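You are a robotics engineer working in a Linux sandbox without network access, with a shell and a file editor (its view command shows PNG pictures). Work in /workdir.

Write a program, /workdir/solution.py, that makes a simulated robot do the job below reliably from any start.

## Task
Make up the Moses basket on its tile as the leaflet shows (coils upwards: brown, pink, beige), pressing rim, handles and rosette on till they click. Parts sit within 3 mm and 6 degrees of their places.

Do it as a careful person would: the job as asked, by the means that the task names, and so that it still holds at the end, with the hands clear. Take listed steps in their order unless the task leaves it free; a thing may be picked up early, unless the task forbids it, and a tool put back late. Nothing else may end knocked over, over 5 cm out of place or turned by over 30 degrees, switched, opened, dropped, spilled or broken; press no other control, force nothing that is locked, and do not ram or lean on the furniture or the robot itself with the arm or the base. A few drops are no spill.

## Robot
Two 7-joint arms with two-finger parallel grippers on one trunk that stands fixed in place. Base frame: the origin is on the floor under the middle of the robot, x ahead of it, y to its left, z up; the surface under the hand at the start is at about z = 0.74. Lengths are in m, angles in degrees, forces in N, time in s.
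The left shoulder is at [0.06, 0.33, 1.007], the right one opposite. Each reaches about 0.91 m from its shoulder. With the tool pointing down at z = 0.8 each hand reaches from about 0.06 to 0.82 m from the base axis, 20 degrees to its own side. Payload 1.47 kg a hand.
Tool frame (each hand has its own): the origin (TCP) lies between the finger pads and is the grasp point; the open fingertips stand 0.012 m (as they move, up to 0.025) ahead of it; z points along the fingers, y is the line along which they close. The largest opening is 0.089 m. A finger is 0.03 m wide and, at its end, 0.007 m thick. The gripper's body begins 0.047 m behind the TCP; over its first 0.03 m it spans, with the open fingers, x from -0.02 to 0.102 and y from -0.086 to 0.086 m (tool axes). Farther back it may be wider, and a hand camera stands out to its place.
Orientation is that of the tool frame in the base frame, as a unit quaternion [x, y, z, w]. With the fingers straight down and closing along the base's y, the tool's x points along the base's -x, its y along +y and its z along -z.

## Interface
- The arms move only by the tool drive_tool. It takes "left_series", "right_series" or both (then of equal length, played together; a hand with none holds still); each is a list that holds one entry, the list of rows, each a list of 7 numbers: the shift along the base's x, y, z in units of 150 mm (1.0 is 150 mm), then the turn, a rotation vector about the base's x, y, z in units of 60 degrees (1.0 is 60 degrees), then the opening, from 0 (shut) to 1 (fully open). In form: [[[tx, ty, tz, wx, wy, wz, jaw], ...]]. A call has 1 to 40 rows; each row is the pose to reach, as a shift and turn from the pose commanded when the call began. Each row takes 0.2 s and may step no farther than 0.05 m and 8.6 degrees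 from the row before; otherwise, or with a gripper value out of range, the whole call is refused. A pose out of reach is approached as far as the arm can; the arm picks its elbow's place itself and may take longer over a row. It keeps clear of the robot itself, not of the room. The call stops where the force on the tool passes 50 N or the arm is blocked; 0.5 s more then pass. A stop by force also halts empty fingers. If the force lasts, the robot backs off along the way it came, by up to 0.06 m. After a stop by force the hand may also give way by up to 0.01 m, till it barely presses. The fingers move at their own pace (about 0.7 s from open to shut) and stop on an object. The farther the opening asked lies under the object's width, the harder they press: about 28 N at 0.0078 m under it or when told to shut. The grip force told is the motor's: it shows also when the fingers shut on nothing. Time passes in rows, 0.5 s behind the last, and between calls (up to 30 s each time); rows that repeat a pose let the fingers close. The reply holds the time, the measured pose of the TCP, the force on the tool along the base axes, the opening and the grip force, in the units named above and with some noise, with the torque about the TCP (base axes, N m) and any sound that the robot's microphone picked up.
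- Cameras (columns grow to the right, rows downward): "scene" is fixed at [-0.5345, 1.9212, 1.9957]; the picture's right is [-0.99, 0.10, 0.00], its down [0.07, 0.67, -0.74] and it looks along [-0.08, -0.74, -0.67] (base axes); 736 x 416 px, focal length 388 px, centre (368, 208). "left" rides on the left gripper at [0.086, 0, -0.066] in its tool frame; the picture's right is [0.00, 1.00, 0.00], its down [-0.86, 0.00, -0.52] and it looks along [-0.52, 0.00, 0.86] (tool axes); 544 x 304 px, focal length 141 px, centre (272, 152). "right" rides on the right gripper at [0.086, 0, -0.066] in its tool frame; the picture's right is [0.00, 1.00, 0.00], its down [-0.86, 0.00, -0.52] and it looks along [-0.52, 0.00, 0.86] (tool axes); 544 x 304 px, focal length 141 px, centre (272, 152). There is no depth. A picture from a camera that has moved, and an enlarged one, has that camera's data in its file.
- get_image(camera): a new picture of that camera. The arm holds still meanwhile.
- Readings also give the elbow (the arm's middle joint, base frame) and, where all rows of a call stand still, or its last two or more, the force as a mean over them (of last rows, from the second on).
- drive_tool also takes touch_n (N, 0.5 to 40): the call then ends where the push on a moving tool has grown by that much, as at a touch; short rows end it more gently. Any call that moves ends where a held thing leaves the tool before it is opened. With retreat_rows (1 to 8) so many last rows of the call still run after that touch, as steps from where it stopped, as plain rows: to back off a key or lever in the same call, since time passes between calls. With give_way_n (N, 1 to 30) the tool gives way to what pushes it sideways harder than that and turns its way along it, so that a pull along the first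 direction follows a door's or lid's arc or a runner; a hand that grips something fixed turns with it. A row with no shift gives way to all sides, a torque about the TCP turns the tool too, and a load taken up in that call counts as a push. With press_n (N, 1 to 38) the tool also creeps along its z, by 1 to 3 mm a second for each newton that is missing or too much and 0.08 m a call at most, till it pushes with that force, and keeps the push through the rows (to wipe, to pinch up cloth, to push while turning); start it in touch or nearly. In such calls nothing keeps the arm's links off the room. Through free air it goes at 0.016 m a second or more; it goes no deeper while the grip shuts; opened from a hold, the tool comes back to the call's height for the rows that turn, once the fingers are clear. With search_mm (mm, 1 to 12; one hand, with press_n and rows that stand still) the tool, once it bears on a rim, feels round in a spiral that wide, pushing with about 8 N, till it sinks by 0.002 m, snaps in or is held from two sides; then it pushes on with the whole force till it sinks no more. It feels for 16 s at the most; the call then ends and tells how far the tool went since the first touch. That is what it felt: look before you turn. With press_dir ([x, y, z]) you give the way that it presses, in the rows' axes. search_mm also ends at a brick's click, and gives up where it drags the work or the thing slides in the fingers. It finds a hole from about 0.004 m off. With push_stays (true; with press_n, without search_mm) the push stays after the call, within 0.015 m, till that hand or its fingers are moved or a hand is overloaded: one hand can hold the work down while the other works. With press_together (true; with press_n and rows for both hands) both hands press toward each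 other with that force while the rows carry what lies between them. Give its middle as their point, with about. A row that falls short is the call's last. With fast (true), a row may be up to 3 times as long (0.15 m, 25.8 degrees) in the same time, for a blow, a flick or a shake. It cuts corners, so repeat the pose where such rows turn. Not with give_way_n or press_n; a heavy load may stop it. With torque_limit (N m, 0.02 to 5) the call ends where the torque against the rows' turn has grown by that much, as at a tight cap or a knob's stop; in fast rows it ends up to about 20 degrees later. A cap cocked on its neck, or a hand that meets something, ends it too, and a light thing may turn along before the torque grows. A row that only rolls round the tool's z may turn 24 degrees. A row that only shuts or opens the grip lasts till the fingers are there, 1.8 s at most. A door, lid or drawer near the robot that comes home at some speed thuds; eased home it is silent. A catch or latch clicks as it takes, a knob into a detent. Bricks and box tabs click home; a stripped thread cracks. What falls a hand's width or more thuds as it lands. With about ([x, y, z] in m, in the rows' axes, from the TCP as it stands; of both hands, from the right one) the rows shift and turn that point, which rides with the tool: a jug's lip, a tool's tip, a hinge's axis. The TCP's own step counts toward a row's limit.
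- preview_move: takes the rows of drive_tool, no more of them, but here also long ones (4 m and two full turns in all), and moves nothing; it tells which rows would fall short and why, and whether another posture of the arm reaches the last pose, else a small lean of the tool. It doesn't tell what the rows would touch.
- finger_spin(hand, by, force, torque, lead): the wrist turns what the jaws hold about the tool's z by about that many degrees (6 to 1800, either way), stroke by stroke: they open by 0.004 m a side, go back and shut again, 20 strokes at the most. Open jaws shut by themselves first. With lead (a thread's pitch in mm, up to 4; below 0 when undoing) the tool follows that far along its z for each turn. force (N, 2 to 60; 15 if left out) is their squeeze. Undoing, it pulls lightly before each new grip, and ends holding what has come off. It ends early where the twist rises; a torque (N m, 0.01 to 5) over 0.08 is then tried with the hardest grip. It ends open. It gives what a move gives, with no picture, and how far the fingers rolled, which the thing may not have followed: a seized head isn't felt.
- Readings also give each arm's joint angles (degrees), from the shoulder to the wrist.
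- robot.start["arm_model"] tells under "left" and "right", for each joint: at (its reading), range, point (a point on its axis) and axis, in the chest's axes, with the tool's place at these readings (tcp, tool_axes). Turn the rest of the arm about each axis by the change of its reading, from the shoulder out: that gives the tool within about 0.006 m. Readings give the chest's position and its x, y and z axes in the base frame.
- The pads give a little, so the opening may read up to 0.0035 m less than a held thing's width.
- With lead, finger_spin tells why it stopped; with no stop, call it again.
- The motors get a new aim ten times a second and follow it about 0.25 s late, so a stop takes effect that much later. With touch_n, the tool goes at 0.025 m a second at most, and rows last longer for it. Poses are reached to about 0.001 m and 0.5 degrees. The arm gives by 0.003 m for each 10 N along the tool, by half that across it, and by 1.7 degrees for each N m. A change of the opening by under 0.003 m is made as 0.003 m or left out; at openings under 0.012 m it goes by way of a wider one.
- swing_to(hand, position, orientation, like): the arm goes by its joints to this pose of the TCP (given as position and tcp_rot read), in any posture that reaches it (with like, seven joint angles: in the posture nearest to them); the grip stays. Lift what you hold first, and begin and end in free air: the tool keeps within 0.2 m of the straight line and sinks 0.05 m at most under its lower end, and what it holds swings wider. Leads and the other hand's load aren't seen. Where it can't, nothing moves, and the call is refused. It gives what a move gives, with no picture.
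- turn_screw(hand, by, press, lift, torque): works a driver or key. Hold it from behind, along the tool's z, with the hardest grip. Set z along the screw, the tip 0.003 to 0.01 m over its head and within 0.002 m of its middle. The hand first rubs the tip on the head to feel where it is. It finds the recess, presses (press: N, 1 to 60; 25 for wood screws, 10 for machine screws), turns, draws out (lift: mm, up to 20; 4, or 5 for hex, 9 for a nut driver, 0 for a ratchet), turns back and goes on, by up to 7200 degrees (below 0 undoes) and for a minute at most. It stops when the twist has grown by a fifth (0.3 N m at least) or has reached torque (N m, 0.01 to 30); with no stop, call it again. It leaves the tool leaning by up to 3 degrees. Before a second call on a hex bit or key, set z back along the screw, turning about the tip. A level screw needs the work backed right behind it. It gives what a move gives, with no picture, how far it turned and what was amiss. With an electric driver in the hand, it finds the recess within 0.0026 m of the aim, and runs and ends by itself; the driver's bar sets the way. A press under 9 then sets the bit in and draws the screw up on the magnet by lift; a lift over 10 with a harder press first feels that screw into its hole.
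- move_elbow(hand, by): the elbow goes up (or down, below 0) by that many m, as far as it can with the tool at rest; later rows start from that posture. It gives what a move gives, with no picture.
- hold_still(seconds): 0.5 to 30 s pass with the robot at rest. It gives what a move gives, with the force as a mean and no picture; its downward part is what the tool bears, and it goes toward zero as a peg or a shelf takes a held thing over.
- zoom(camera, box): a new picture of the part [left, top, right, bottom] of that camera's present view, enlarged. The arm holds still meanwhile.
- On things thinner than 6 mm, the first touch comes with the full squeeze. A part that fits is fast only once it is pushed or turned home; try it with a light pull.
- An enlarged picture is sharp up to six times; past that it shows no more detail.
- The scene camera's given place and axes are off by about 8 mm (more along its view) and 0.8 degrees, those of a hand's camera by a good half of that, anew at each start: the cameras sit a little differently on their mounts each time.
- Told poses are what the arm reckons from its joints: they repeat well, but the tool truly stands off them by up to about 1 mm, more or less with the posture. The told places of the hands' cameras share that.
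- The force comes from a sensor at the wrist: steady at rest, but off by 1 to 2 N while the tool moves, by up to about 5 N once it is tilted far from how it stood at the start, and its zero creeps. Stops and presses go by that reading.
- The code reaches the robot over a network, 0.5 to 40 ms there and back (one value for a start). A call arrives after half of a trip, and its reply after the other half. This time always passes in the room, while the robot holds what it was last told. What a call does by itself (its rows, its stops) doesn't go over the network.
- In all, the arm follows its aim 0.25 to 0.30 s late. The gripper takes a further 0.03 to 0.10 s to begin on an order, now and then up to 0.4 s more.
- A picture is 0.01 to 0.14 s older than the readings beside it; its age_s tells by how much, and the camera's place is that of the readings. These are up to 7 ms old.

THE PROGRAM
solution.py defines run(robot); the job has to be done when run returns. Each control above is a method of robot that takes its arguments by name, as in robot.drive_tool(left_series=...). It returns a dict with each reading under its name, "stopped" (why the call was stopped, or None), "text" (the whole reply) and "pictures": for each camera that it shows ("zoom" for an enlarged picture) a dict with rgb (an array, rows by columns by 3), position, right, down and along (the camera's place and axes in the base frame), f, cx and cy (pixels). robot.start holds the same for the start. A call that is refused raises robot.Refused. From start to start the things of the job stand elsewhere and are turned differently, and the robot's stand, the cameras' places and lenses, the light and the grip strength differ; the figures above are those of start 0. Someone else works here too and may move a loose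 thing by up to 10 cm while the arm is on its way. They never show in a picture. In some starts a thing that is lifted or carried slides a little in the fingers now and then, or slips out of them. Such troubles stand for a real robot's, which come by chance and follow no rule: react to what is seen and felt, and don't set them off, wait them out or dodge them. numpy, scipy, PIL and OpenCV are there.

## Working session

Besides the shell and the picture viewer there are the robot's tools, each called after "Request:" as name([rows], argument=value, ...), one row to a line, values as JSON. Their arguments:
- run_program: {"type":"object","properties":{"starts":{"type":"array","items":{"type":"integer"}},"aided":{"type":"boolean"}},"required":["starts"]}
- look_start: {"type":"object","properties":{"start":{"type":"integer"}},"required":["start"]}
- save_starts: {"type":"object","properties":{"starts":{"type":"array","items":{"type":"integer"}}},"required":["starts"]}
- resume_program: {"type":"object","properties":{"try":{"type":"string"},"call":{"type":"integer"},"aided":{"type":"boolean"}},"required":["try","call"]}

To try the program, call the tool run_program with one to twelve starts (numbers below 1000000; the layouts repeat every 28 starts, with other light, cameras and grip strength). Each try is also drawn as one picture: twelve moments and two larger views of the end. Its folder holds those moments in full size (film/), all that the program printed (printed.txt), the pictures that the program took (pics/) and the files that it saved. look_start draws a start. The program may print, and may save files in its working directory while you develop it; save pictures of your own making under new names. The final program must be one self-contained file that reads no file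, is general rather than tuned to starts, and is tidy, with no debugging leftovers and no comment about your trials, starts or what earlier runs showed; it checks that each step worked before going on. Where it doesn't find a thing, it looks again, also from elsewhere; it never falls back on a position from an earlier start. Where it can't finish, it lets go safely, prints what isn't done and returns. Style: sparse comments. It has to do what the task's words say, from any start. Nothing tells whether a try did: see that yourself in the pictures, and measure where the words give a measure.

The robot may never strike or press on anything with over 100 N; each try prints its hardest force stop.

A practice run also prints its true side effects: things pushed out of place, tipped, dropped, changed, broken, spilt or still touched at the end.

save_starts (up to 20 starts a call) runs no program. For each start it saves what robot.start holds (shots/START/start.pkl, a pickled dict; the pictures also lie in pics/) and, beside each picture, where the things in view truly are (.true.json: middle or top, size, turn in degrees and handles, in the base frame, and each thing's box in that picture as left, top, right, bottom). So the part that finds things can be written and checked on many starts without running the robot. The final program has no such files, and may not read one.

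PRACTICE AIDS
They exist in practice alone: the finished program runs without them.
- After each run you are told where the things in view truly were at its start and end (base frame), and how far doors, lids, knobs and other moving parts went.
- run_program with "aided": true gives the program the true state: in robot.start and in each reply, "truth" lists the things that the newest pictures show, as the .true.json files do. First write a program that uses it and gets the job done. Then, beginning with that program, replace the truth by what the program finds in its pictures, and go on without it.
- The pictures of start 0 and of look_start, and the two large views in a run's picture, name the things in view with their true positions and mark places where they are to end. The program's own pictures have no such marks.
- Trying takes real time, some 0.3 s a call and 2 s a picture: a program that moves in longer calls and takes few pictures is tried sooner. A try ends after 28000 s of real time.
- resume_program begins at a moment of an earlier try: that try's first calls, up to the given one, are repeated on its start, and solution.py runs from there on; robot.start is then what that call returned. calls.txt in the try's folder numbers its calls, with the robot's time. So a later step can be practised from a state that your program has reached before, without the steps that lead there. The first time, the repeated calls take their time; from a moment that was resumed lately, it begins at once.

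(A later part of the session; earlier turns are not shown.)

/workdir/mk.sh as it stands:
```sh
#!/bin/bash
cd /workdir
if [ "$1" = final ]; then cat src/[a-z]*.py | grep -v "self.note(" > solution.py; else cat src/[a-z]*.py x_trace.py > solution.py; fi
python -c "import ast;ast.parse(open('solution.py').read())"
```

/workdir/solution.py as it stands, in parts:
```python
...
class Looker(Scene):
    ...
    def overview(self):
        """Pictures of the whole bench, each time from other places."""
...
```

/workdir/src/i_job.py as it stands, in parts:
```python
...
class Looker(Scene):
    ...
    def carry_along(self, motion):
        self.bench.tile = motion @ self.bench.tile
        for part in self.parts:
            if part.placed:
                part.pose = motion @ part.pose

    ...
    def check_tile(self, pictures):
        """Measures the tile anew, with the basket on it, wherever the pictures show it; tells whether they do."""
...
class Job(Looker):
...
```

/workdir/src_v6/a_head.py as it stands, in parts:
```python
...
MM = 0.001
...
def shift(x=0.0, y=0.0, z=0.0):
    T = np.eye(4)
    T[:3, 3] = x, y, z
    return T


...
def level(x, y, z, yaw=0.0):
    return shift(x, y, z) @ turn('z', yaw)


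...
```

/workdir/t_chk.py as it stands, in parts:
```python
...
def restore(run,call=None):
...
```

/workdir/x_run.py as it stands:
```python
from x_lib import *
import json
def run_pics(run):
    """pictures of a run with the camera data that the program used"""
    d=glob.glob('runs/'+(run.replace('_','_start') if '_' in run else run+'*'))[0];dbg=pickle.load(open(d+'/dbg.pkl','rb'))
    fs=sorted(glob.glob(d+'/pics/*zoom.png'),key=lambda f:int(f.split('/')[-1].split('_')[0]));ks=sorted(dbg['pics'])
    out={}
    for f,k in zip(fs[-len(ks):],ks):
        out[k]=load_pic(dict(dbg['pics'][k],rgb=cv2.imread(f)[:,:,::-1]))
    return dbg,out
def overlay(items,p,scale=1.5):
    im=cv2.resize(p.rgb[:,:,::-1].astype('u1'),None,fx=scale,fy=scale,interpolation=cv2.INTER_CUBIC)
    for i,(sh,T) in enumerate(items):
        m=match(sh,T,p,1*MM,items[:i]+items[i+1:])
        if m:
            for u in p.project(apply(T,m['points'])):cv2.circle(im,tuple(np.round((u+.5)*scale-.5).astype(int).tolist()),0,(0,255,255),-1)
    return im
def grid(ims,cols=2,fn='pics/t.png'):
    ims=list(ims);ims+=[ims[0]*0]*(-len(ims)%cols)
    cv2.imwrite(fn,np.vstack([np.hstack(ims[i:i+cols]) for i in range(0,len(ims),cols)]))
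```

```bash
cd /workdir && cat x_trace.py | head -120; grep -l "basket has moved" runs/0[23]*/log.txt | head
```

```text
# ======================= debugging wrappers (not part of the final program)
import pickle,time as _time,traceback as _tb
np.set_printoptions(precision=2,suppress=True,linewidth=220)
_S=dict(n=0,k=0,f=None,clock=0,job=None)
def log(*a):
    if _S['f'] is None:_S['f']=open('log.txt','w')
    print(*a,file=_S['f'],flush=True)
def _p(T): return '(%.1f %.1f %.1f y%.1f t%.1f)'%(*T[:3,3]*1000,yaw_of(T),tilt_of(T))
class _Robot:
    def __init__(s,r):s.r=r;s.start=r.start;s.Refused=r.Refused
    def __getattr__(s,name):
        def call(**k):
            try:r=getattr(s.r,name)(**k)
            except s.r.Refused as e:log('   REFUSED',name,e);raise
            _S['n']+=1;_S['clock']=r.get('clock',_S['clock'])
            if 'truth' in r:_truth(r['truth'])
            if name not in('zoom','swing_to') or r['stopped']:
                side=k.get('hand') or ('left' if 'left_series' in k else 'right' if 'right_series' in k else _S.get('side','right'));_S['side']=side
                extra=[l for l in r['text'].split('\n') if l.strip() and not l.startswith(('left_','right_','chest','clock')) and 'joints allow' not in l]
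                log('     #%d %.1fs'%(_S['n'],_S['clock']),name[:5],side[0],len(k.get(side+'_series',[[]])[0]),{a:b for a,b in k.items() if 'series' not in a and a not in('hand','position','orientation','like','seconds')} or '',np.array(r[side+'_position'])*1000,'F',np.array(r[side+'_contact_force']),'op %.1f/%.1f'%(r[side+'_opening']*1000,r[side+'_grasp_force']),'STOP '+r['stopped'][:34]+r['stopped'][34:].replace('the force on the tool changed by as much as was asked; the commanded pose now lies on the row\'s line, as far along as the tool got','TOUCH') if r['stopped'] else '',[e for e in extra if not r['stopped'] or r['stopped'] not in e] or '')
            return r
        return call
_fit=fit
def fit(shape,pose,pictures,slack,*a,**k):
    T,q=_fit(shape,pose,pictures,slack,*a,**k)
    who=sys._getframe(1).f_code.co_name;D=inv(pose)@T;_S['k']+=1
    log('   fit%03d'%_S['k'],who,_p(T),'d',D[:3,3]*1000,np.degrees(rotvec(D)),'q %.2f'%q)
    if shape is not BOARD:
        p=pictures[-1];im=np.ascontiguousarray(p.rgb[:,:,::-1]).astype('u1');others=a[1] if len(a)>1 else k.get('others',())
        m=match(shape,T,p,.8*MM,others,k.get('only'))
        if m:
            for u,good in zip(p.project(apply(T,m['points'])),(m['weight']>.2)&(np.abs(misfit(m,p.project(apply(T,m['points']))))<.5)):
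                x,y=np.round(u).astype(int);im[y,x]=(0,255,255) if good else (0,0,255)
        cv2.putText(im,'%d %s q%.2f'%(_S['k'],who,q),(4,16),0,.5,(255,255,255))
        _S.setdefault('ims',{})[_S['k']]=cv2.imencode('.jpg',im,[1,92])[1]
        _S.setdefault('fits',{})[_S['k']]=dict(who=who,pose=pose,T=T,q=q,name=_S.get('part'),pics=[p.n for p in pictures])
    return T,q
import sys
_N={'lining':'hessian lining','brown coil':'brown twine coil','pink coil':'pink twine coil','beige coil':'beige twine coil','rim':'pinned rim','mattress':'oval mattress','quilt':'gingham quilt','pillow':'tiny pillow','hood':'gingham hood','first handle':'twine handle','second handle':'twine handle','rosette':'ribbon rosette'}
def _truth(things):
    if isinstance(things,dict):things=things.get("things",[])
    _seen=_S.setdefault("seen",[])
    if isinstance(things,dict):things=things.get('things',[])
    _S['now']=things;last=_S.setdefault('true',{});j=_S['job']
    for t in things:
        k=t['name']
        if k=='twine handle':
            hs=[p for p in j.parts if 'handle' in p.name];at=lambda p:next((h.pose[:3,3] for h in j.hands if h.load and h.load[0] is p),np.full(3,9.) if p.pose is None else p.middle())
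            k=min(hs,key=lambda p:np.linalg.norm(at(p)-t['centre'])).name
        v=np.r_[np.array(t['centre'])*1000,t['yaw'],t['tilt']]
        if k in last and not any(np.abs(v-o).max()<=1.1 for o in _seen[-6:]+[last[k]]) and not any(h.load and k in(_N[h.load[0].name],h.load[0].name) for h in j.hands):log('   TRUE',k,v);_seen+=[v,last[k]]
        last[k]=v
def _verdict(j):
    last=_S.get('true',{});t=last.get('small marble tile')
    if t is None:return
    T=level(t[0]*MM,t[1]*MM,.759,t[3]);out=[]
    for p in j.parts:
        v=last.get(p.name,last.get(_N[p.name]))
        if v is not None:
            d=(apply(inv(T),v[:3]*MM)-p.middle(p.seat))*1000;out.append('%s %.0f,%.0f,%.0f y%.0f t%.0f'%(p.name[:6],*d,wrap(v[3]-t[3],p.period if p.period>30 else 1e-9),v[4]))
    log('VERDICT tile',t,'|','; '.join(out))
def _check(j):
    st=dict(rounds=j.rounds,bench=(j.bench.board,j.bench.tile),
      parts=[{k:v for k,v in p.__dict__.items() if k in('pose','lost','placed','clicked')} for p in j.parts],
      hands=[{k:((v[0].name,v[1]) if k=='load' and v else v.__dict__ if k=='grip' and v else v) for k,v in h.__dict__.items() if k not in('robot','chain','reply','home')} for h in j.hands],
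      start={k:v for k,v in _S['start'].items() if k not in('pictures','truth')})
    _S.setdefault('checks',{})[_S['n']]=pickle.dumps(st)
def _restore(robot,st):
    robot.start=_S['start']=dict(st['start'],pictures={s:dict(rgb=np.zeros((304,544,3)),f=140.6,cx=272,cy=152) for s in('left','right')})
    j=Job(robot);j.rounds=st['rounds'];j.bench=Bench(*st['bench'])
    for p,d in zip(j.parts,st['parts']):p.__dict__.update(d)
    by={p.name:p for p in j.parts}
    for h,d in zip(j.hands,st['hands']):
        h.__dict__.update(d)
        if h.load:h.load=by[h.load[0]],h.load[1]
        if d['grip']:h.grip=Grip(0,0,10);h.grip.__dict__.update(d['grip'])
    return j
def _resume(robot):
    import base64
    st=pickle.loads(base64.b64decode(RESUME[1]));_S['n']=RESUME[0];j=_restore(robot,st)
    if 'experiment' in globals():return experiment(j)
    stop=j.parts.index(j.unfinished()[0])+RESUME[2];f=j.unfinished
    j.unfinished=lambda:[p for p in f() if j.parts.index(p)<stop]
    try:j.work()
    except Trouble as t:print('Not done',t)
    for h in j.hands:j.park(h)
def _wrap(cls,name,show=None):
    f=getattr(cls,name)
    def g(self,*a,**k):
        if name=='step':_S['part']=self.unfinished()[0].name;_check(self);log('== step',_S['part'],'#%d'%_S['n'])
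        elif not show:log('  '+name,*[getattr(x,'name',getattr(x,'side','')) for x in a],'#%d'%_S['n'])
        r=f(self,*a,**k)
        if show:show(self,r,*a)
        return r
    setattr(cls,name,g)
for _n in('step','take','lay_down','hand_over','fit_on','true_up','overview','press_home','put_back','find_basket','tamp','coax','push','audit'):_wrap(Job,_n)
_wrap(Job,'plan',lambda s,r,p:log('   plan',p.name,_p(p.pose),r and (r[0].side,'pitch',r[2].pitch,'width %.1f'%(r[2].width*1000),r[3])))
_wrap(Job,'survey',lambda s,r,*a:log('  survey',*['%s %s;'%(p.name,'NONE' if p.pose is None else _p(p.pose)) for p in s.parts if not p.placed],'bias',s.hands[1].bias*1000))
_wrap(Job,'route',lambda s,r,*a:r is None and log('   NO ROUTE',_p(a[0].aim),_p(a[1])))
_wrap(Job,'gauge',lambda s,r,h,*a:h.load and log('   held off by',(h.load[1]@h.grip.tool)[:3,3]*1000,np.degrees(rotvec(h.load[1]@h.grip.tool))))
_hunt=Job.hunt
def _h(s,part,near):
    n=_S['n'];others=[(p.name,p.pose) for p in s.parts if p.pose is not None and p is not part];log('  hunt',part.name,near*1000,'#%d'%n)
    r=_hunt(s,part,near);log('  HUNT',part.name,r and _p(part.pose),r and part.middle()*1000,'true',_S.get('true',{}).get(part.name,_S.get('true',{}).get(_N[part.name])))
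    _S.setdefault('hunts',[]).append(dict(part=part.name,near=near,others=others,placed=[p.name for p in s.parts if p.placed and p is not part],bench=(s.bench.board,s.bench.tile),pics=[k for k in _S['pics'] if k>n],found=r and part.pose,true=_S.get('true',{}).get(part.name,_S.get('true',{}).get(_N[part.name]))))
    return r
Job.hunt=_h
def _keep(s,p,*a):
    p.n=_S['n'];_S.setdefault('pics',{})[p.n]=dict(p.__dict__,rgb=None,tints=None,side=s.side,truth=_S.get('now'))
_wrap(Hand,'look',_keep)
def _note(s,*w):
    more=[]
    if w[0] in('short','seated'):
        L=_S.get('true',{});p=_S['part'];v=L.get(p,L.get(_N[p]));b=L.get('hessian lining' if p!='lining' else 'small marble tile')
        if v is not None and b is not None:
            d=apply(inv(level(b[0]*MM,b[1]*MM,.759,wrap(b[3]+90,180)-90)),v[:3]*MM)-next(q for q in s.parts if q.name==p).middle(next(q for q in s.parts if q.name==p).seat)
            more=['| true',(d*1000).round(1),'y%d t%d'%(wrap(v[3]-b[3],180),v[4])]
    log('  NOTE',*w,*more)
runs/026_start1/log.txt
runs/026_start12/log.txt
runs/026_start2/log.txt
runs/026_start25/log.txt
runs/026_start3/log.txt
runs/026_start9/log.txt
runs/029_start4/log.txt
runs/030_start1/log.txt
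runs/031_start0/log.txt
runs/033_start26/log.txt
```

```bash
cd /workdir && cat > /tmp/b.py <<'E'
import sys;sys.path.insert(0,'/workdir')
from t_chk import *
LOG=[]
Job.note=lambda s,*a:LOG.append(a)
for run in('034_41','034_52','034_35','034_28','033_6','033_7'):
    d,P=run_pics(run);ks=sorted(P)[:9];c=min(d['checks'])
    out=[]
    for off in((70,30,10),(-20,-90,-20)):
        j,K=restore(run,c);t=j.bench.tile;true=t.copy();pics=[]
        for k in ks:
            p=P[k];h=[h for h in j.hands if h.side==p.side][0];p.camera=shift(*h.bias)@p.told@h.fix;pics.append(p)
        j.carry_along(shift(*t[:3,3])@level(off[0]*MM,off[1]*MM,0,off[2])@shift(*-t[:3,3]))
        LOG.clear();ok=j.check_tile(pics);out.append('\n  %s:%s %.1f %s'%(off,'ok' if ok else 'NO',np.linalg.norm((j.bench.tile-true)[:2,3])*1000,[round(a[2],2) for a in LOG]))
    print(run,*out)
E
time python /tmp/b.py 2>&1 | grep -v "fit[0-9]" | tail -40
```

```text
034_41 
  (70, 30, 10):ok 0.3 [0.01, 0.04, 0.23, 0.04, 0.07, 0.4, 1.0] 
  (-20, -90, -20):ok 0.3 [0.06, 0.35, 0.33, 0.09, 0.04, 0.35, 1.0]
034_52 
  (70, 30, 10):ok 0.5 [0.01, 0.07, 0.23, 0.12, 0.07, 0.06, 0.96] 
  (-20, -90, -20):ok 0.5 [0.02, 0.29, 0.28, 0.29, 0.28, 0.29, 0.96]
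034_35 
  (70, 30, 10):ok 0.7 [0.07, 0.07, 0.38, 0.38, 0.07, 0.07, 0.76] 
  (-20, -90, -20):ok 0.7 [0.01, 0.21, 0.32, 0.21, 0.23, 0.2, 0.76]
034_28 
  (70, 30, 10):ok 0.3 [0.0, 0.3, 0.09, 0.35, 0.04, 0.34, 0.93] 
  (-20, -90, -20):ok 0.3 [0.01, 0.05, 0.04, 0.05, 0.03, 0.34, 0.93]
033_6 
  (70, 30, 10):ok 0.7 [0.06, 0.22, 0.25, 0.26, 0.03, 0.32, 0.94] 
  (-20, -90, -20):ok 0.7 [0.02, 0.24, 0.03, 0.09, 0.05, 0.24, 0.94]
033_7 
  (70, 30, 10):ok 0.3 [0.05, 0.05, 0.3, 0.29, 0.06, 0.03, 0.79] 
  (-20, -90, -20):ok 0.3 [0.02, 0.22, 0.25, 0.21, 0.22, 0.21, 0.79]
real	1m0.820s
user	0m55.847s
sys	0m2.569s
```

```bash
cd /workdir && ./mk.sh final && python lint.py; awk 'length>120' solution.py | wc -l; wc -l solution.py; cp solution.py final_v7.py; cp -r src src_v7; ./mk.sh; tail -30 solution.py
```

```text
unused r in oval
unused tangent in find_edges
unused lines in find_edges
unused own in find_edges
unused T in errors
unused s in edges
unused t in pearl
unused to_camera in known_scene
unused only in calibrate
unused flat in pinches
unused held in bodies
unused tool in fitters
unused others in spots
unused edge in lift
unused pitch in put_back
unused point in tamp
never used run
0
2235 solution.py
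    return r
Job.hunt=_h
def _keep(s,p,*a):
    p.n=_S['n'];_S.setdefault('pics',{})[p.n]=dict(p.__dict__,rgb=None,tints=None,side=s.side,truth=_S.get('now'))
_wrap(Hand,'look',_keep)
def _note(s,*w):
    more=[]
    if w[0] in('short','seated'):
        L=_S.get('true',{});p=_S['part'];v=L.get(p,L.get(_N[p]));b=L.get('hessian lining' if p!='lining' else 'small marble tile')
        if v is not None and b is not None:
            d=apply(inv(level(b[0]*MM,b[1]*MM,.759,wrap(b[3]+90,180)-90)),v[:3]*MM)-next(q for q in s.parts if q.name==p).middle(next(q for q in s.parts if q.name==p).seat)
            more=['| true',(d*1000).round(1),'y%d t%d'%(wrap(v[3]-b[3],180),v[4])]
    log('  NOTE',*w,*more)
Job.note=_note
_work=Job.work
def _w(s):
    try:_work(s)
    except Exception:log(_tb.format_exc());raise
Job.work=_w
_init=Job.__init__
def _i(s,r):_init(s,r);_S['job']=s
Job.__init__=_i
_run=run
def run(robot):
    t=_time.process_time()
    _S['start']=robot.start
    try:(_resume if 'RESUME' in globals() else _run)(_Robot(robot))
    except Exception:log(_tb.format_exc());print(_tb.format_exc()[-600:])
    j=_S['job'];_verdict(j);log('END cpu %.0f'%(_time.process_time()-t),'clock',_S['clock'],'calls',_S['n'])
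    pickle.dump(dict(hunts=_S.get('hunts'),checks=_S.get('checks'),ims=_S.get('ims'),fits=_S.get('fits'),pics=_S.get('pics'),fix={h.side:h.fix for h in j.hands},bench=j.bench and (j.bench.board,j.bench.tile),poses={p.name:p.pose for p in j.parts}),open('dbg.pkl','wb'))
```

Request:
run_program(starts=[55,56,57,58,59,60,61,62,63,64,65,66], aided=false)

```text
start 55: the program ran to its end; ended at 995 s after 675 calls; force stops 0; side effects: none; picture: runs/040_start55/film.png
truly, at the start (base frame, m): hessian lining middle [0.484, 0.117, 0.768], turned -35.0 degrees; brown twine coil middle [0.361, -0.314, 0.744], turned -109.0 degrees; pink twine coil middle [0.636, 0.121, 0.753], turned 105.0 degrees; beige twine coil middle [0.659, -0.19, 0.753], turned 153.0 degrees; oval mattress middle [0.719, 0.092, 0.758], turned 97.0 degrees; tiny pillow middle [0.58, 0.228, 0.754], turned 112.0 degrees; gingham quilt middle [0.758, -0.086, 0.753], turned 130.0 degrees; gingham hood middle [0.63, -0.291, 0.765], turned -131.0 degrees; pinned rim middle [0.67, -0.03, 0.756], turned -90.0 degrees; twine handle middle [0.412, 0.216, 0.743], turned 145.0 degrees; twine handle middle [0.335, -0.122, 0.743], turned 11.0 degrees; small marble tile middle [0.55, -0.03, 0.756], turned -90.0 degrees; green project board middle [0.635, -0.03, 0.747], turned -90.0 degrees
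truly, at the end (base frame, m): hessian lining middle [0.55, -0.03, 0.778], turned 89.0 degrees; brown twine coil middle [0.55, -0.03, 0.768], turned 89.0 degrees; pink twine coil middle [0.549, -0.03, 0.777], turned -90.0 degrees; beige twine coil middle [0.549, -0.03, 0.786], turned -90.0 degrees; oval mattress middle [0.549, -0.03, 0.773], turned -91.0 degrees; tiny pillow middle [0.549, -0.005, 0.788], turned -91.0 degrees; gingham quilt middle [0.549, -0.04, 0.787], turned -91.0 degrees; gingham hood middle [0.55, 0.008, 0.815], turned -91.0 degrees; pinned rim middle [0.55, -0.03, 0.798], turned -91.0 degrees; twine handle middle [0.524, -0.03, 0.813], turned 89.0 degrees; twine handle middle [0.576, -0.031, 0.813], turned 91.0 degrees; ribbon rosette middle [0.549, -0.079, 0.805], turned -97.0 degrees

start 56: the program ran to its end; ended at 1058 s after 658 calls; force stops 0; side effects: none; picture: runs/040_start56/film.png
truly, at the start (base frame, m): hessian lining middle [0.446, 0.109, 0.765], turned -47.0 degrees; brown twine coil middle [0.484, -0.508, 0.75], turned 140.0 degrees; pink twine coil middle [0.614, 0.074, 0.753], turned 75.0 degrees; beige twine coil middle [0.62, -0.305, 0.753], turned -90.0 degrees; oval mattress middle [0.73, 0.018, 0.758], turned 96.0 degrees; tiny pillow middle [0.63, 0.17, 0.754], turned -70.0 degrees; gingham quilt middle [0.715, -0.332, 0.753], turned 136.0 degrees; gingham hood middle [0.633, -0.507, 0.765], turned 90.0 degrees; pinned rim middle [0.689, -0.08, 0.756], turned -179.0 degrees; twine handle middle [0.404, -0.081, 0.743], turned -174.0 degrees; twine handle middle [0.533, -0.283, 0.752], turned 96.0 degrees; small marble tile middle [0.55, -0.13, 0.756], turned -90.0 degrees; green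 project board middle [0.635, -0.13, 0.747], turned -90.0 degrees
truly, at the end (base frame, m): hessian lining middle [0.549, -0.129, 0.778], turned 90.0 degrees; brown twine coil middle [0.55, -0.129, 0.768], turned 90.0 degrees; pink twine coil middle [0.55, -0.129, 0.777], turned -89.0 degrees; beige twine coil middle [0.55, -0.129, 0.786], turned 89.0 degrees; oval mattress middle [0.549, -0.129, 0.773], turned -89.0 degrees; tiny pillow middle [0.548, -0.102, 0.788], turned 92.0 degrees; gingham quilt middle [0.549, -0.139, 0.787], turned -89.0 degrees; gingham hood middle [0.549, -0.091, 0.815], turned -89.0 degrees; pinned rim middle [0.549, -0.129, 0.798], turned -89.0 degrees; twine handle middle [0.523, -0.129, 0.813], turned 90.0 degrees; twine handle middle [0.575, -0.129, 0.813], turned 90.0 degrees; ribbon rosette middle [0.55, -0.178, 0.805], turned 164.0 degrees

start 57: the program ran to its end; ended at 1130 s after 712 calls; force stops 0; side effects: none; picture: runs/040_start57/film.png
truly, at the start (base frame, m): hessian lining middle [0.574, 0.068, 0.768], turned 14.0 degrees; brown twine coil middle [0.42, -0.262, 0.744], turned 97.0 degrees; pink twine coil middle [0.675, 0.045, 0.753], turned -90.0 degrees; beige twine coil middle [0.67, -0.305, 0.753], turned -90.0 degrees; oval mattress middle [0.794, 0.093, 0.758], turned 127.0 degrees; tiny pillow middle [0.63, 0.159, 0.754], turned 149.0 degrees; gingham quilt middle [0.8, -0.159, 0.753], turned 61.0 degrees; gingham hood middle [0.731, -0.374, 0.765], turned -15.0 degrees; pinned rim middle [0.739, -0.077, 0.756], turned -164.0 degrees; twine handle middle [0.596, 0.013, 0.752], turned -173.0 degrees; twine handle middle [0.56, -0.385, 0.752], turned -147.0 degrees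; small marble tile middle [0.6, -0.13, 0.756], turned -90.0 degrees; green project board middle [0.685, -0.13, 0.747], turned -90.0 degrees
truly, at the end (base frame, m): hessian lining middle [0.601, -0.13, 0.778], turned -90.0 degrees; brown twine coil middle [0.601, -0.13, 0.768], turned -91.0 degrees; pink twine coil middle [0.6, -0.13, 0.777], turned 90.0 degrees; beige twine coil middle [0.601, -0.129, 0.786], turned 90.0 degrees; oval mattress middle [0.601, -0.128, 0.773], turned -90.0 degrees; tiny pillow middle [0.602, -0.101, 0.788], turned -93.0 degrees; gingham quilt middle [0.601, -0.138, 0.787], turned -90.0 degrees; gingham hood middle [0.601, -0.092, 0.815], turned -90.0 degrees; pinned rim middle [0.601, -0.13, 0.798], turned -90.0 degrees; twine handle middle [0.575, -0.13, 0.813], turned 90.0 degrees; twine handle middle [0.627, -0.13, 0.813], turned 89.0 degrees; ribbon rosette middle [0.601, -0.179, 0.805], turned -47.0 degrees

start 58: the program ran to its end; ended at 2177 s after 1165 calls; force stops 0; side effects: none; picture: runs/040_start58/film.png
truly, at the start (base frame, m): hessian lining middle [0.468, 0.182, 0.767], turned 83.0 degrees; brown twine coil middle [0.347, -0.369, 0.744], turned 64.0 degrees; pink twine coil middle [0.625, -0.005, 0.753], turned -90.0 degrees; beige twine coil middle [0.577, -0.404, 0.753], turned 140.0 degrees; oval mattress middle [0.746, -0.217, 0.758], turned 79.0 degrees; tiny pillow middle [0.7, 0.125, 0.754], turned -124.0 degrees; gingham quilt middle [0.738, -0.118, 0.753], turned 102.0 degrees; gingham hood middle [0.751, -0.427, 0.765], turned -52.0 degrees; pinned rim middle [0.67, -0.18, 0.756], turned -90.0 degrees; twine handle middle [0.543, -0.007, 0.752], turned 72.0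 degrees; twine handle middle [0.43, -0.16, 0.743], turned 114.0 degrees; ribbon rosette middle [0.594, 0.187, 0.755], turned -54.0 degrees; small marble tile middle [0.55, -0.18, 0.756], turned -90.0 degrees; green project board middle [0.635, -0.18, 0.747], turned -90.0 degrees
truly, at the end (base frame, m): hessian lining middle [0.3, 0.449, 0.759], turned -1.0 degrees; brown twine coil middle [0.347, -0.369, 0.744], turned 64.0 degrees; pink twine coil middle [0.625, -0.005, 0.753], turned -90.0 degrees; beige twine coil middle [0.577, -0.404, 0.753], turned 140.0 degrees; oval mattress middle [0.746, -0.217, 0.758], turned 79.0 degrees; tiny pillow middle [0.7, 0.125, 0.754], turned -124.0 degrees; gingham quilt middle [0.738, -0.118, 0.753], turned 102.0 degrees; gingham hood middle [0.751, -0.427, 0.765], turned -52.0 degrees; pinned rim middle [0.67, -0.18, 0.756], turned -90.0 degrees; twine handle middle [0.543, -0.007, 0.752], turned 72.0 degrees; twine handle middle [0.43, -0.16, 0.743], turned 114.0 degrees
Not done: lining, brown coil, pink coil, beige coil, rim, mattress, quilt, pillow, hood, first handle, second handle, rosette - the lining was not found

start 59: the program ran to its end; ended at 1078 s after 677 calls; force stops 0; side effects: none; picture: runs/040_start59/film.png
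truly, at the start (base frame, m): hessian lining middle [0.45, 0.221, 0.765], turned -114.0 degrees; brown twine coil middle [0.495, -0.238, 0.753], turned 19.0 degrees; pink twine coil middle [0.671, 0.073, 0.753], turned 2.0 degrees; beige twine coil middle [0.62, -0.205, 0.753], turned -90.0 degrees; oval mattress middle [0.755, -0.049, 0.758], turned -88.0 degrees; tiny pillow middle [0.604, 0.224, 0.754], turned -134.0 degrees; gingham quilt middle [0.721, -0.139, 0.753], turned -175.0 degrees; gingham hood middle [0.675, -0.328, 0.765], turned -116.0 degrees; pinned rim middle [0.67, -0.03, 0.756], turned -90.0 degrees; twine handle middle [0.415, -0.007, 0.743], turned 108.0 degrees; twine handle middle [0.556, -0.328, 0.752], turned 100.0 degrees; small marble tile middle [0.55, -0.03, 0.756], turned -90.0 degrees; green project board middle [0.635, -0.03, 0.747], turned -90.0 degrees
truly, at the end (base frame, m): hessian lining middle [0.551, -0.03, 0.778], turned 91.0 degrees; brown twine coil middle [0.55, -0.03, 0.768], turned -89.0 degrees; pink twine coil middle [0.55, -0.03, 0.777], turned -89.0 degrees; beige twine coil middle [0.551, -0.03, 0.786], turned 91.0 degrees; oval mattress middle [0.551, -0.03, 0.773], turned 92.0 degrees; tiny pillow middle [0.55, -0.004, 0.788], turned 92.0 degrees; gingham quilt middle [0.552, -0.04, 0.787], turned 91.0 degrees; gingham hood middle [0.549, 0.007, 0.815], turned -89.0 degrees; pinned rim middle [0.551, -0.03, 0.798], turned -88.0 degrees; twine handle middle [0.525, -0.031, 0.813], turned 90.0 degrees; twine handle middle [0.577, -0.03, 0.813], turned 92.0 degrees; ribbon rosette middle [0.552, -0.079, 0.805], turned -179.0 degrees

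start 60: the program ran to its end; ended at 1164 s after 688 calls; force stops 0; side effects: none; picture: runs/040_start60/film.png
truly, at the start (base frame, m): hessian lining middle [0.506, 0.196, 0.766], turned 34.0 degrees; brown twine coil middle [0.542, -0.211, 0.753], turned -15.0 degrees; pink twine coil middle [0.664, 0.115, 0.753], turned 151.0 degrees; beige twine coil middle [0.658, -0.183, 0.753], turned 76.0 degrees; oval mattress middle [0.793, 0.158, 0.758], turned 75.0 degrees; tiny pillow middle [0.711, 0.298, 0.754], turned -6.0 degrees; gingham quilt middle [0.76, -0.195, 0.753], turned -90.0 degrees; gingham hood middle [0.651, -0.397, 0.765], turned 85.0 degrees; pinned rim middle [0.777, -0.092, 0.756], turned -113.0 degrees; small marble tile middle [0.6, -0.03, 0.756], turned -90.0 degrees
truly, at the end (base frame, m): hessian lining middle [0.602, -0.029, 0.778], turned -90.0 degrees; brown twine coil middle [0.601, -0.029, 0.768], turned 90.0 degrees; pink twine coil middle [0.602, -0.029, 0.777], turned 91.0 degrees; beige twine coil middle [0.601, -0.03, 0.786], turned -90.0 degrees; oval mattress middle [0.602, -0.029, 0.773], turned -89.0 degrees; tiny pillow middle [0.602, -0.002, 0.788], turned -89.0 degrees; gingham quilt middle [0.603, -0.037, 0.787], turned 91.0 degrees; gingham hood middle [0.601, 0.009, 0.815], turned -89.0 degrees; pinned rim middle [0.602, -0.029, 0.798], turned -89.0 degrees; twine handle middle [0.628, -0.029, 0.813], turned 91.0 degrees; twine handle middle [0.576, -0.029, 0.813], turned 91.0 degrees; ribbon rosette middle [0.602, -0.078, 0.805], turned 6.0 degrees

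start 61: the program ran to its end; ended at 1309 s after 858 calls; force stops 0; side effects: none; picture: runs/040_start61/film.png
truly, at the start (base frame, m): hessian lining middle [0.466, 0.212, 0.759], turned 75.0 degrees; brown twine coil middle [0.488, -0.31, 0.749], turned 14.0 degrees; pink twine coil middle [0.643, 0.128, 0.753], turned -100.0 degrees; beige twine coil middle [0.619, -0.218, 0.753], turned -155.0 degrees; oval mattress middle [0.782, 0.129, 0.758], turned -93.0 degrees; tiny pillow middle [0.725, 0.261, 0.754], turned -50.0 degrees; gingham quilt middle [0.816, -0.169, 0.753], turned -95.0 degrees; gingham hood middle [0.742, -0.384, 0.765], turned -153.0 degrees; pinned rim middle [0.738, -0.131, 0.756], turned 75.0 degrees; twine handle middle [0.476, -0.094, 0.743], turned -121.0 degrees; twine handle middle [0.611, -0.351, 0.752], turned 115.0 degrees; small marble tile middle [0.6, -0.08, 0.756], turned -90.0 degrees; green project board middle [0.685, -0.08, 0.747], turned -90.0 degrees
truly, at the end (base frame, m): hessian lining middle [0.601, -0.079, 0.778], turned -89.0 degrees; brown twine coil middle [0.601, -0.079, 0.768], turned -90.0 degrees; pink twine coil middle [0.601, -0.079, 0.777], turned 91.0 degrees; beige twine coil middle [0.6, -0.08, 0.786], turned 90.0 degrees; oval mattress middle [0.601, -0.08, 0.773], turned -89.0 degrees; tiny pillow middle [0.6, -0.052, 0.788], turned 91.0 degrees; gingham quilt middle [0.6, -0.087, 0.787], turned 91.0 degrees; gingham hood middle [0.6, -0.041, 0.815], turned -89.0 degrees; pinned rim middle [0.601, -0.079, 0.798], turned -89.0 degrees; twine handle middle [0.575, -0.08, 0.813], turned 92.0 degrees; twine handle middle [0.627, -0.079, 0.813], turned 92.0 degrees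; ribbon rosette middle [0.601, -0.128, 0.805], turned 129.0 degrees

start 62: the program ran to its end; ended at 1220 s after 853 calls; force stops 0; side effects: none; picture: runs/040_start62/film.png
truly, at the start (base frame, m): hessian lining middle [0.504, 0.338, 0.766], turned -8.0 degrees; brown twine coil middle [0.496, -0.188, 0.75], turned -162.0 degrees; pink twine coil middle [0.756, 0.243, 0.753], turned -45.0 degrees; beige twine coil middle [0.674, -0.133, 0.753], turned 77.0 degrees; oval mattress middle [0.611, 0.209, 0.758], turned 89.0 degrees; tiny pillow middle [0.663, 0.369, 0.754], turned 160.0 degrees; gingham quilt middle [0.765, -0.179, 0.753], turned 56.0 degrees; gingham hood middle [0.714, -0.349, 0.765], turned 168.0 degrees; pinned rim middle [0.754, 0.031, 0.756], turned -94.0 degrees; twine handle middle [0.605, 0.29, 0.752], turned 104.0 degrees; twine handle middle [0.577, -0.182, 0.752], turned 124.0 degrees; small marble tile middle [0.6, 0.02, 0.756], turned -90.0 degrees; green project board middle [0.685, 0.02, 0.747], turned -90.0 degrees
truly, at the end (base frame, m): hessian lining middle [0.601, 0.021, 0.778], turned -90.0 degrees; brown twine coil middle [0.6, 0.021, 0.768], turned 91.0 degrees; pink twine coil middle [0.601, 0.02, 0.777], turned 90.0 degrees; beige twine coil middle [0.6, 0.02, 0.786], turned -91.0 degrees; oval mattress middle [0.601, 0.021, 0.773], turned -91.0 degrees; tiny pillow middle [0.602, 0.048, 0.788], turned -91.0 degrees; gingham quilt middle [0.6, 0.013, 0.787], turned -91.0 degrees; gingham hood middle [0.601, 0.059, 0.815], turned -91.0 degrees; pinned rim middle [0.601, 0.021, 0.798], turned -91.0 degrees; twine handle middle [0.627, 0.021, 0.813], turned 90.0 degrees; twine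 handle middle [0.575, 0.021, 0.813], turned 90.0 degrees; ribbon rosette middle [0.6, -0.028, 0.805], turned 129.0 degrees

start 63: the program ran to its end; ended at 2694 s after 1435 calls; force stops 0; side effects: none; picture: runs/040_start63/film.png
truly, at the start (base frame, m): hessian lining middle [0.534, 0.271, 0.769], turned -74.0 degrees; brown twine coil middle [0.461, -0.227, 0.751], turned 179.0 degrees; pink twine coil middle [0.625, 0.195, 0.753], turned -90.0 degrees; beige twine coil middle [0.678, -0.204, 0.753], turned 70.0 degrees; oval mattress middle [0.72, 0.185, 0.758], turned 141.0 degrees; tiny pillow middle [0.664, 0.299, 0.754], turned -134.0 degrees; gingham quilt middle [0.757, -0.063, 0.753], turned -156.0 degrees; gingham hood middle [0.576, -0.284, 0.765], turned -25.0 degrees; pinned rim middle [0.701, 0.071, 0.756], turned 45.0 degrees; twine handle middle [0.364, 0.119, 0.743], turned 25.0 degrees; twine handle middle [0.47, -0.311, 0.749], turned 177.0 degrees; small marble tile middle [0.55, 0.02, 0.756], turned -90.0 degrees; green project board middle [0.635, 0.02, 0.747], turned -90.0 degrees
truly, at the end (base frame, m): hessian lining middle [0.272, -0.409, 0.764], turned 61.0 degrees; brown twine coil middle [0.552, 0.022, 0.763], turned 89.0 degrees; pink twine coil middle [0.625, 0.196, 0.753], turned -90.0 degrees; beige twine coil middle [0.678, -0.203, 0.753], turned 70.0 degrees; oval mattress middle [0.72, 0.186, 0.758], turned 141.0 degrees; gingham hood middle [0.576, -0.283, 0.765], turned -25.0 degrees; pinned rim middle [0.701, 0.072, 0.756], turned 45.0 degrees; twine handle middle [0.364, 0.119, 0.743], turned 25.0 degrees; twine handle middle [0.47, -0.31, 0.749], turned -178.0 degrees
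Not done: lining, brown coil, pink coil, beige coil, rim, mattress, quilt, pillow, hood, first handle, second handle, rosette - the lining lay where it could not be gripped

start 64: the program ran to its end; ended at 1312 s after 874 calls; force stops 0; side effects: none; picture: runs/040_start64/film.png
truly, at the start (base frame, m): hessian lining middle [0.593, 0.168, 0.768], turned -7.0 degrees; brown twine coil middle [0.496, -0.392, 0.75], turned 134.0 degrees; pink twine coil middle [0.675, -0.005, 0.753], turned -90.0 degrees; beige twine coil middle [0.67, -0.355, 0.753], turned -90.0 degrees; oval mattress middle [0.81, -0.016, 0.758], turned -84.0 degrees; tiny pillow middle [0.691, 0.068, 0.754], turned 105.0 degrees; gingham quilt middle [0.743, -0.129, 0.753], turned 103.0 degrees; gingham hood middle [0.798, -0.412, 0.765], turned -85.0 degrees; pinned rim middle [0.779, -0.252, 0.756], turned -138.0 degrees; twine handle middle [0.395, 0.005, 0.743], turned 132.0 degrees; twine handle middle [0.454, -0.125, 0.743], turned 7.0 degrees; small marble tile middle [0.6, -0.18, 0.756], turned -90.0 degrees; green project board middle [0.685, -0.18, 0.747], turned -90.0 degrees
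truly, at the end (base frame, m): hessian lining middle [0.601, -0.179, 0.778], turned -90.0 degrees; brown twine coil middle [0.601, -0.179, 0.768], turned -90.0 degrees; pink twine coil middle [0.601, -0.179, 0.777], turned 90.0 degrees; beige twine coil middle [0.601, -0.179, 0.786], turned 90.0 degrees; oval mattress middle [0.602, -0.179, 0.773], turned 90.0 degrees; tiny pillow middle [0.602, -0.151, 0.788], turned -89.0 degrees; gingham quilt middle [0.602, -0.188, 0.787], turned -90.0 degrees; gingham hood middle [0.601, -0.141, 0.815], turned -90.0 degrees; pinned rim middle [0.601, -0.179, 0.798], turned -90.0 degrees; twine handle middle [0.575, -0.179, 0.813], turned 91.0 degrees; twine handle middle [0.627, -0.179, 0.813], turned 90.0 degrees; ribbon rosette middle [0.602, -0.228, 0.805], turned 62.0 degrees

start 65: the program ran to its end; ended at 1233 s after 693 calls; force stops 0; side effects: none; picture: runs/040_start65/film.png
truly, at the start (base frame, m): hessian lining middle [0.485, 0.045, 0.768], turned -13.0 degrees; brown twine coil middle [0.313, -0.252, 0.744], turned -59.0 degrees; pink twine coil middle [0.682, 0.089, 0.753], turned 14.0 degrees; beige twine coil middle [0.63, -0.286, 0.753], turned 99.0 degrees; oval mattress middle [0.736, -0.018, 0.758], turned -149.0 degrees; tiny pillow middle [0.638, 0.176, 0.754], turned -55.0 degrees; gingham quilt middle [0.74, -0.174, 0.753], turned 140.0 degrees; gingham hood middle [0.626, -0.47, 0.765], turned 145.0 degrees; pinned rim middle [0.67, -0.13, 0.756], turned -90.0 degrees; twine handle middle [0.457, -0.054, 0.743], turned 146.0 degrees; twine handle middle [0.526, -0.264, 0.752], turned 41.0 degrees; small marble tile middle [0.55, -0.13, 0.756], turned -90.0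 degrees; green project board middle [0.635, -0.13, 0.747], turned -90.0 degrees
truly, at the end (base frame, m): hessian lining middle [0.55, -0.13, 0.778], turned 89.0 degrees; brown twine coil middle [0.55, -0.13, 0.768], turned 90.0 degrees; pink twine coil middle [0.55, -0.13, 0.777], turned -90.0 degrees; beige twine coil middle [0.55, -0.13, 0.786], turned -90.0 degrees; oval mattress middle [0.55, -0.13, 0.773], turned 90.0 degrees; tiny pillow middle [0.549, -0.103, 0.788], turned 91.0 degrees; gingham quilt middle [0.55, -0.139, 0.787], turned -91.0 degrees; gingham hood middle [0.55, -0.093, 0.815], turned -90.0 degrees; pinned rim middle [0.55, -0.13, 0.798], turned -90.0 degrees; twine handle middle [0.524, -0.13, 0.813], turned 90.0 degrees; twine handle middle [0.576, -0.13, 0.813], turned 90.0 degrees; ribbon rosette middle [0.55, -0.179, 0.805], turned -74.0 degrees

start 66: the program ran to its end; ended at 1193 s after 697 calls; force stops 0; side effects: none; picture: runs/040_start66/film.png
truly, at the start (base frame, m): hessian lining middle [0.452, 0.178, 0.764], turned 103.0 degrees; brown twine coil middle [0.465, -0.19, 0.752], turned 46.0 degrees; pink twine coil middle [0.603, 0.13, 0.753], turned -146.0 degrees; beige twine coil middle [0.62, -0.205, 0.753], turned -90.0 degrees; oval mattress middle [0.719, 0.13, 0.758], turned 17.0 degrees; gingham quilt middle [0.751, -0.197, 0.753], turned 8.0 degrees; gingham hood middle [0.707, -0.306, 0.765], turned 63.0 degrees; pinned rim middle [0.704, -0.01, 0.756], turned -36.0 degrees; twine handle middle [0.495, 0.083, 0.752], turned -178.0 degrees; twine handle middle [0.515, -0.276, 0.752], turned 17.0 degrees; small marble tile middle [0.55, -0.03, 0.756], turned -90.0 degrees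; green project board middle [0.635, -0.03, 0.747], turned -90.0 degrees
truly, at the end (base frame, m): hessian lining middle [0.55, -0.03, 0.778], turned 89.0 degrees; brown twine coil middle [0.551, -0.031, 0.768], turned -91.0 degrees; pink twine coil middle [0.551, -0.031, 0.777], turned 90.0 degrees; beige twine coil middle [0.551, -0.031, 0.786], turned 89.0 degrees; oval mattress middle [0.549, -0.031, 0.773], turned -91.0 degrees; tiny pillow middle [0.55, -0.004, 0.788], turned -89.0 degrees; gingham quilt middle [0.55, -0.038, 0.787], turned -89.0 degrees; gingham hood middle [0.551, 0.008, 0.815], turned -91.0 degrees; pinned rim middle [0.55, -0.03, 0.798], turned -91.0 degrees; twine handle middle [0.524, -0.03, 0.813], turned 89.0 degrees; twine handle middle [0.576, -0.03, 0.813], turned 91.0 degrees; ribbon rosette middle [0.55, -0.079, 0.805], turned 93.0 degrees
```

```bash
cd /workdir; grep -v "fit[0-9]" runs/040_start58/log.txt | grep -v "^     #" | cut -c1-220 | head -70
```

```text
  overview #0
  true_up right #35
  true_up left #53
  survey lining (473.7 183.7 747.4 y83.5 t14.0); brown coil (347.0 -367.7 740.7 y64.0 t0.0); pink coil (624.7 -2.5 749.7 y90.0 t0.0); beige coil (577.4 -401.5 749.7 y141.0 t0.0); rim (669.5 -178.1 749.7 y90.0 t0.0); matt
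== step lining #72
  take lining #72
   plan lining (473.7 183.7 747.4 y83.5 t14.0) ('left', 'pitch', 0.0, 'width 44.0', True)
  NOTE reach -0.1 left 14.6
   held off by [-1.59 -0.63 -0.34] [-0.93 -1.28  0.18]
  fit_on left #84
   held off by [-1.78 -0.9  -0.85] [-1.09  0.12  0.23]
  NOTE TROUBLE the lining slipped out
== step lining #92
  hunt lining [ 548.92 -178.45  778.76] #92
  NOTE tile [0.2 0.3] 0.9693877551020408
  HUNT lining False False true None
  overview #105
  survey lining NONE; brown coil (347.5 -367.8 740.7 y64.0 t0.0); pink coil (625.4 -2.0 749.7 y90.0 t0.0); beige coil (577.7 -401.9 749.7 y141.0 t0.0); rim (670.3 -177.3 749.7 y90.0 t0.0); mattress (745.8 -215.1 749.7 y7
  hunt lining [ 549.5  -177.86  759.67] #140
  NOTE tile [0.14 0.39] 0.9563469270534176
  HUNT lining False False true None
  NOTE TROUBLE the lining was not found
== step lining #151
  overview #151
  survey lining NONE; brown coil (346.9 -367.5 740.7 y64.0 t0.0); pink coil (623.6 -2.3 749.7 y90.0 t0.0); beige coil (577.4 -401.8 749.7 y141.0 t0.0); rim (670.4 -177.5 749.7 y90.0 t0.0); mattress (746.6 -214.9 749.7 y7
  hunt lining [ 549.5  -177.86  759.67] #186
  NOTE tile [0.22 0.62] 0.9758620689655172
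  HUNT lining False False true None
  NOTE TROUBLE the lining was not found
== step lining #197
  overview #197
  survey lining NONE; brown coil (346.9 -367.5 740.7 y64.0 t0.0); pink coil (623.1 -1.7 749.7 y90.0 t0.0); beige coil (577.5 -401.0 749.7 y141.0 t0.0); rim (670.1 -177.6 749.7 y90.0 t0.0); mattress (746.5 -214.5 749.7 y7
  hunt lining [ 549.5  -177.86  759.67] #232
  NOTE tile [0.26 0.37] 0.9908098793796669
  HUNT lining False False true None
  NOTE TROUBLE the lining was not found
== step lining #243
  overview #243
  survey lining NONE; brown coil (346.4 -367.7 740.7 y64.0 t0.0); pink coil (623.2 -1.3 749.7 y90.0 t0.0); beige coil (577.5 -401.1 749.7 y141.0 t0.0); rim (669.6 -177.9 749.7 y90.0 t0.0); mattress (746.4 -214.4 749.7 y7
  hunt lining [ 549.5  -177.86  759.67] #278
  NOTE tile [0.17 0.4 ] 0.9568965517241379
  HUNT lining False False true None
  NOTE TROUBLE the lining was not found
== step lining #289
  overview #289
  survey lining NONE; brown coil (346.1 -367.6 740.7 y64.0 t0.0); pink coil (624.0 -1.6 749.7 y90.0 t0.0); beige coil (577.9 -401.5 749.7 y141.0 t0.0); rim (670.6 -177.7 749.7 y90.0 t0.0); mattress (746.6 -214.3 749.7 y7
  hunt lining [ 549.5  -177.86  759.67] #324
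  NOTE tile [0.15 0.47] 0.9626651349798966
  HUNT lining False False true None
  NOTE TROUBLE the lining was not found
== step lining #335
  overview #335
  survey lining NONE; brown coil (346.5 -367.7 740.7 y64.0 t0.0); pink coil (624.6 -1.8 749.7 y90.0 t0.0); beige coil (577.1 -401.1 749.7 y141.0 t0.0); rim (670.5 -178.1 749.7 y90.0 t0.0); mattress (745.7 -215.0 749.7 y7
  hunt lining [ 549.5  -177.86  759.67] #370
  NOTE tile [0.27 0.42] 0.9758759333716255
  HUNT lining False False true None
  NOTE TROUBLE the lining was not found
== step lining #381
  overview #381
  survey lining NONE; brown coil (346.8 -368.0 740.7 y64.0 t0.0); pink coil (623.7 -2.2 749.7 y90.0 t0.0); beige coil (577.9 -401.1 749.7 y141.0 t0.0); rim (670.5 -178.3 749.7 y90.0 t0.0); mattress (746.6 -214.8 749.7 y7
  hunt lining [ 549.5  -177.86  759.67] #416
  NOTE tile [0.23 0.29] 0.9689833429063757
  HUNT lining False False true None
  NOTE TROUBLE the lining was not found
== step lining #427
  overview #427
  survey lining NONE; brown coil (346.7 -367.3 740.7 y64.0 t0.0); pink coil (623.5 -2.6 749.7 y90.0 t0.0); beige coil (577.5 -400.7 749.7 y141.0 t0.0); rim (669.8 -178.2 749.7 y90.0 t0.0); mattress (745.9 -214.6 749.7 y7
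  hunt lining [ 549.5  -177.86  759.67] #462
  NOTE tile [0.26 0.34] 0.9591719378953422
  HUNT lining False False true None
```

```bash
cd /workdir && grep -v "fit[0-9]" runs/040_start63/log.txt | grep -v "^     #" | grep -v "survey" | cut -c1-200 | head -110
```

```text
  overview #0
  true_up right #35
  true_up left #53
== step lining #74
  take lining #74
   plan lining (533.4 272.7 748.8 y105.0 t0.0) ('left', 'pitch', 0.0, 'width 44.0', True)
  NOTE reach -0.3 left 17.8
   held off by [-1.48  0.83 -1.56] [1.25 0.76 0.43]
  NOTE STUCK [-1.6 -0.9 -0.1]
  NOTE STUCK [-2.3 -1.4 -0.5]
  NOTE STUCK [-3.3  0.9 -0.8]
  NOTE STUCK [-0.3 -2.  -1.1]
  NOTE STUCK [-0.6  0.9 -1.1]
  NOTE STUCK [ 0.1 -0.5 -0.6]
  NOTE TROUBLE the lining did not come up
== step lining #105
  hunt lining [534.38 272.2  776.17] #105
  HUNT lining (532.7 273.8 749.2 y-73.6 t4.0) [533.65 272.85 768.78] true None
  take lining #116
   plan lining (532.7 273.8 751.8 y-73.6 t4.0) ('left', 'pitch', 0.0, 'width 44.0', True)
  NOTE reach -0.4 left 19.9
   held off by [ 1.17 -0.15  0.11] [-0.31 -0.96  0.45]
  fit_on left #127
   held off by [ 1.39 -0.3  -0.07] [-0.55 -1.11  0.52]
  NOTE short 0.8 of 5.0 off [-0.16  0.2 ]
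  NOTE seated lining [-0.24 -0.05 -0.  ] [ 0.   -0.    0.27] 0.9245283018867925 0.9548872180451128
== step brown coil #138
  take brown coil #138
   plan brown coil (461.3 -227.0 746.5 y-0.0 t8.0) ('right', 'pitch', 0.0, 'width 53.6', True)
  NOTE reach 0.1 left 2.3
   held off by [0.45 0.5  0.37] [1.44 0.12 0.03]
  fit_on right #153
   held off by [0.56 0.5  3.1 ] [ 1.1   0.02 -0.29]
  NOTE short 29.6 of 34.6 off [-0.42 -0.2 ]
  NOTE seated brown coil [-0.27  1.1  -0.  ] [ 0.    0.   -2.23] 0.40437158469945356 0.581151832460733
  NOTE TROUBLE the brown coil is not on its seat
== step brown coil #164
  hunt brown coil [549.61  22.08 767.7 ] #164
  NOTE tile [-0.28 -0.73] 0.9080325960419092
  HUNT brown coil (549.1 21.7 786.4 y-89.9 t8.6) [549.19  22.3  790.36] true None
  tamp brown coil #177
  NOTE seated brown coil [ 0.88  1.35 -0.  ] [ 0.    0.   -0.31] 0.32682926829268294 0.7527472527472527
  NOTE TROUBLE the brown coil is not on its seat
== step brown coil #186
  hunt brown coil [549.61  22.08 767.7 ] #186
  NOTE tile [-0.37 -0.71] 0.8293535235876529
  HUNT brown coil (549.6 21.7 784.8 y-89.8 t8.9) [549.72  22.34 788.76] true None
  tamp brown coil #199
  NOTE seated brown coil [ 0.28  0.08 -0.  ] [-0.    0.   -0.12] 0.23148148148148148 0.7263157894736842
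  NOTE TROUBLE the brown coil is not on its seat
== step brown coil #208
  hunt brown coil [549.61  22.08 767.7 ] #208
  NOTE tile [-0.07 -0.78] 0.7735739231664727
  HUNT brown coil (549.9 21.6 784.8 y-89.4 t8.2) [549.96  22.17 788.76] true None
  tamp brown coil #221
  NOTE seated brown coil [ 0.28 -1.3  -0.  ] [-0.    0.    2.31] 0.35096153846153844 0.64
  NOTE TROUBLE the brown coil is not on its seat
== step brown coil #230
  hunt brown coil [549.61  22.08 767.7 ] #230
  NOTE tile [-0.05 -0.36] 0.8474970896391153
  HUNT brown coil (549.6 21.8 784.6 y-88.4 t8.0) [549.67  22.38 788.59] true None
  tamp brown coil #243
  NOTE seated brown coil [ 0.24 -1.11 -0.  ] [-0.    0.    1.39] 0.34673366834170855 0.6179775280898876
  NOTE TROUBLE the brown coil is not on its seat
== step brown coil #252
  hunt brown coil [549.61  22.08 767.7 ] #252
  NOTE tile [ 0.17 -0.26] 0.9096736596736597
  HUNT brown coil (550.0 22.3 784.4 y-88.7 t7.5) [549.99  22.79 788.44] true None
  take brown coil #265
   plan brown coil (550.0 22.3 784.4 y-88.7 t7.5) ('right', 'pitch', 0.0, 'width 53.6', True)
  NOTE reach 0.2 left 26.6
   held off by [0.56 0.17 0.27] [0.42 0.48 0.06]
  fit_on right #278
   held off by [0.31 0.1  0.49] [0.27 0.58 0.19]
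  NOTE TROUBLE the basket has moved
== step brown coil #282
  lay_down right #282
   held off by [0.45 0.1  0.78] [ 0.22 -0.06  0.24]
  find_basket #288
  NOTE tile [ 0.31 -0.61] 0.8953792502179599
  hunt lining [549.61  22.08 778.4 ] #297
  NOTE tile [ 0.19 -0.18] 0.7510638297872341
  HUNT lining False False true None
  overview #309
  hunt lining [ 560.18 -135.89  768.4 ] #342
  HUNT lining (559.5 -136.3 747.6 y-89.2 t0.1) [ 559.52 -136.25  767.24] true None
  take lining #353
   plan lining (559.5 -136.3 748.8 y-89.2 t0.1) ('right', 'pitch', 0.0, 'width 44.0', True)
  NOTE reach -0.3 left 18.0
   held off by [-0.7   0.08  0.01] [0.8  1.38 0.3 ]
  fit_on right #364
   held off by [-1.05  0.25  0.94] [ 0.9   3.68 -0.14]
  NOTE short 6.8 of 5.0 off [-0.36  0.03]
   held off by [-0.9   0.55  2.78] [0.44 5.38 3.01]
  NOTE short 5.1 of 5.0 off [0.07 0.21]
   held off by [0.03 0.72 2.86] [0.39 5.   2.85]
  NOTE short 4.8 of 5.0 off [-0.78 -0.44]
   held off by [1.15 0.83 2.79] [0.59 3.77 2.41]
  NOTE short 4.5 of 5.0 off [ 0.27 -0.74]
   held off by [0.27 0.89 2.72] [0.69 3.28 2.84]
  NOTE short 4.7 of 5.0 off [-0.11  1.57]
   held off by [-0.79  0.97  2.67] [0.63 3.05 3.08]
  NOTE short 4.6 of 5.0 off [-0.25 -0.64]
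   held off by [-1.83  0.98  2.55] [0.97 4.25 2.39]
  NOTE short 4.5 of 5.0 off [0.26 0.29]
   held off by [-2.78  1.38  2.66] [0.6  5.47 3.38]
  NOTE short 4.5 of 5.0 off [-0.5  -0.11]
   held off by [-3.88  1.52  2.55] [-0.96  7.6   4.98]
  NOTE short 4.7 of 5.0 off [-0.95  0.44]
   held off by [-2.97  1.94  2.39] [-1.25  8.18  6.23]
```

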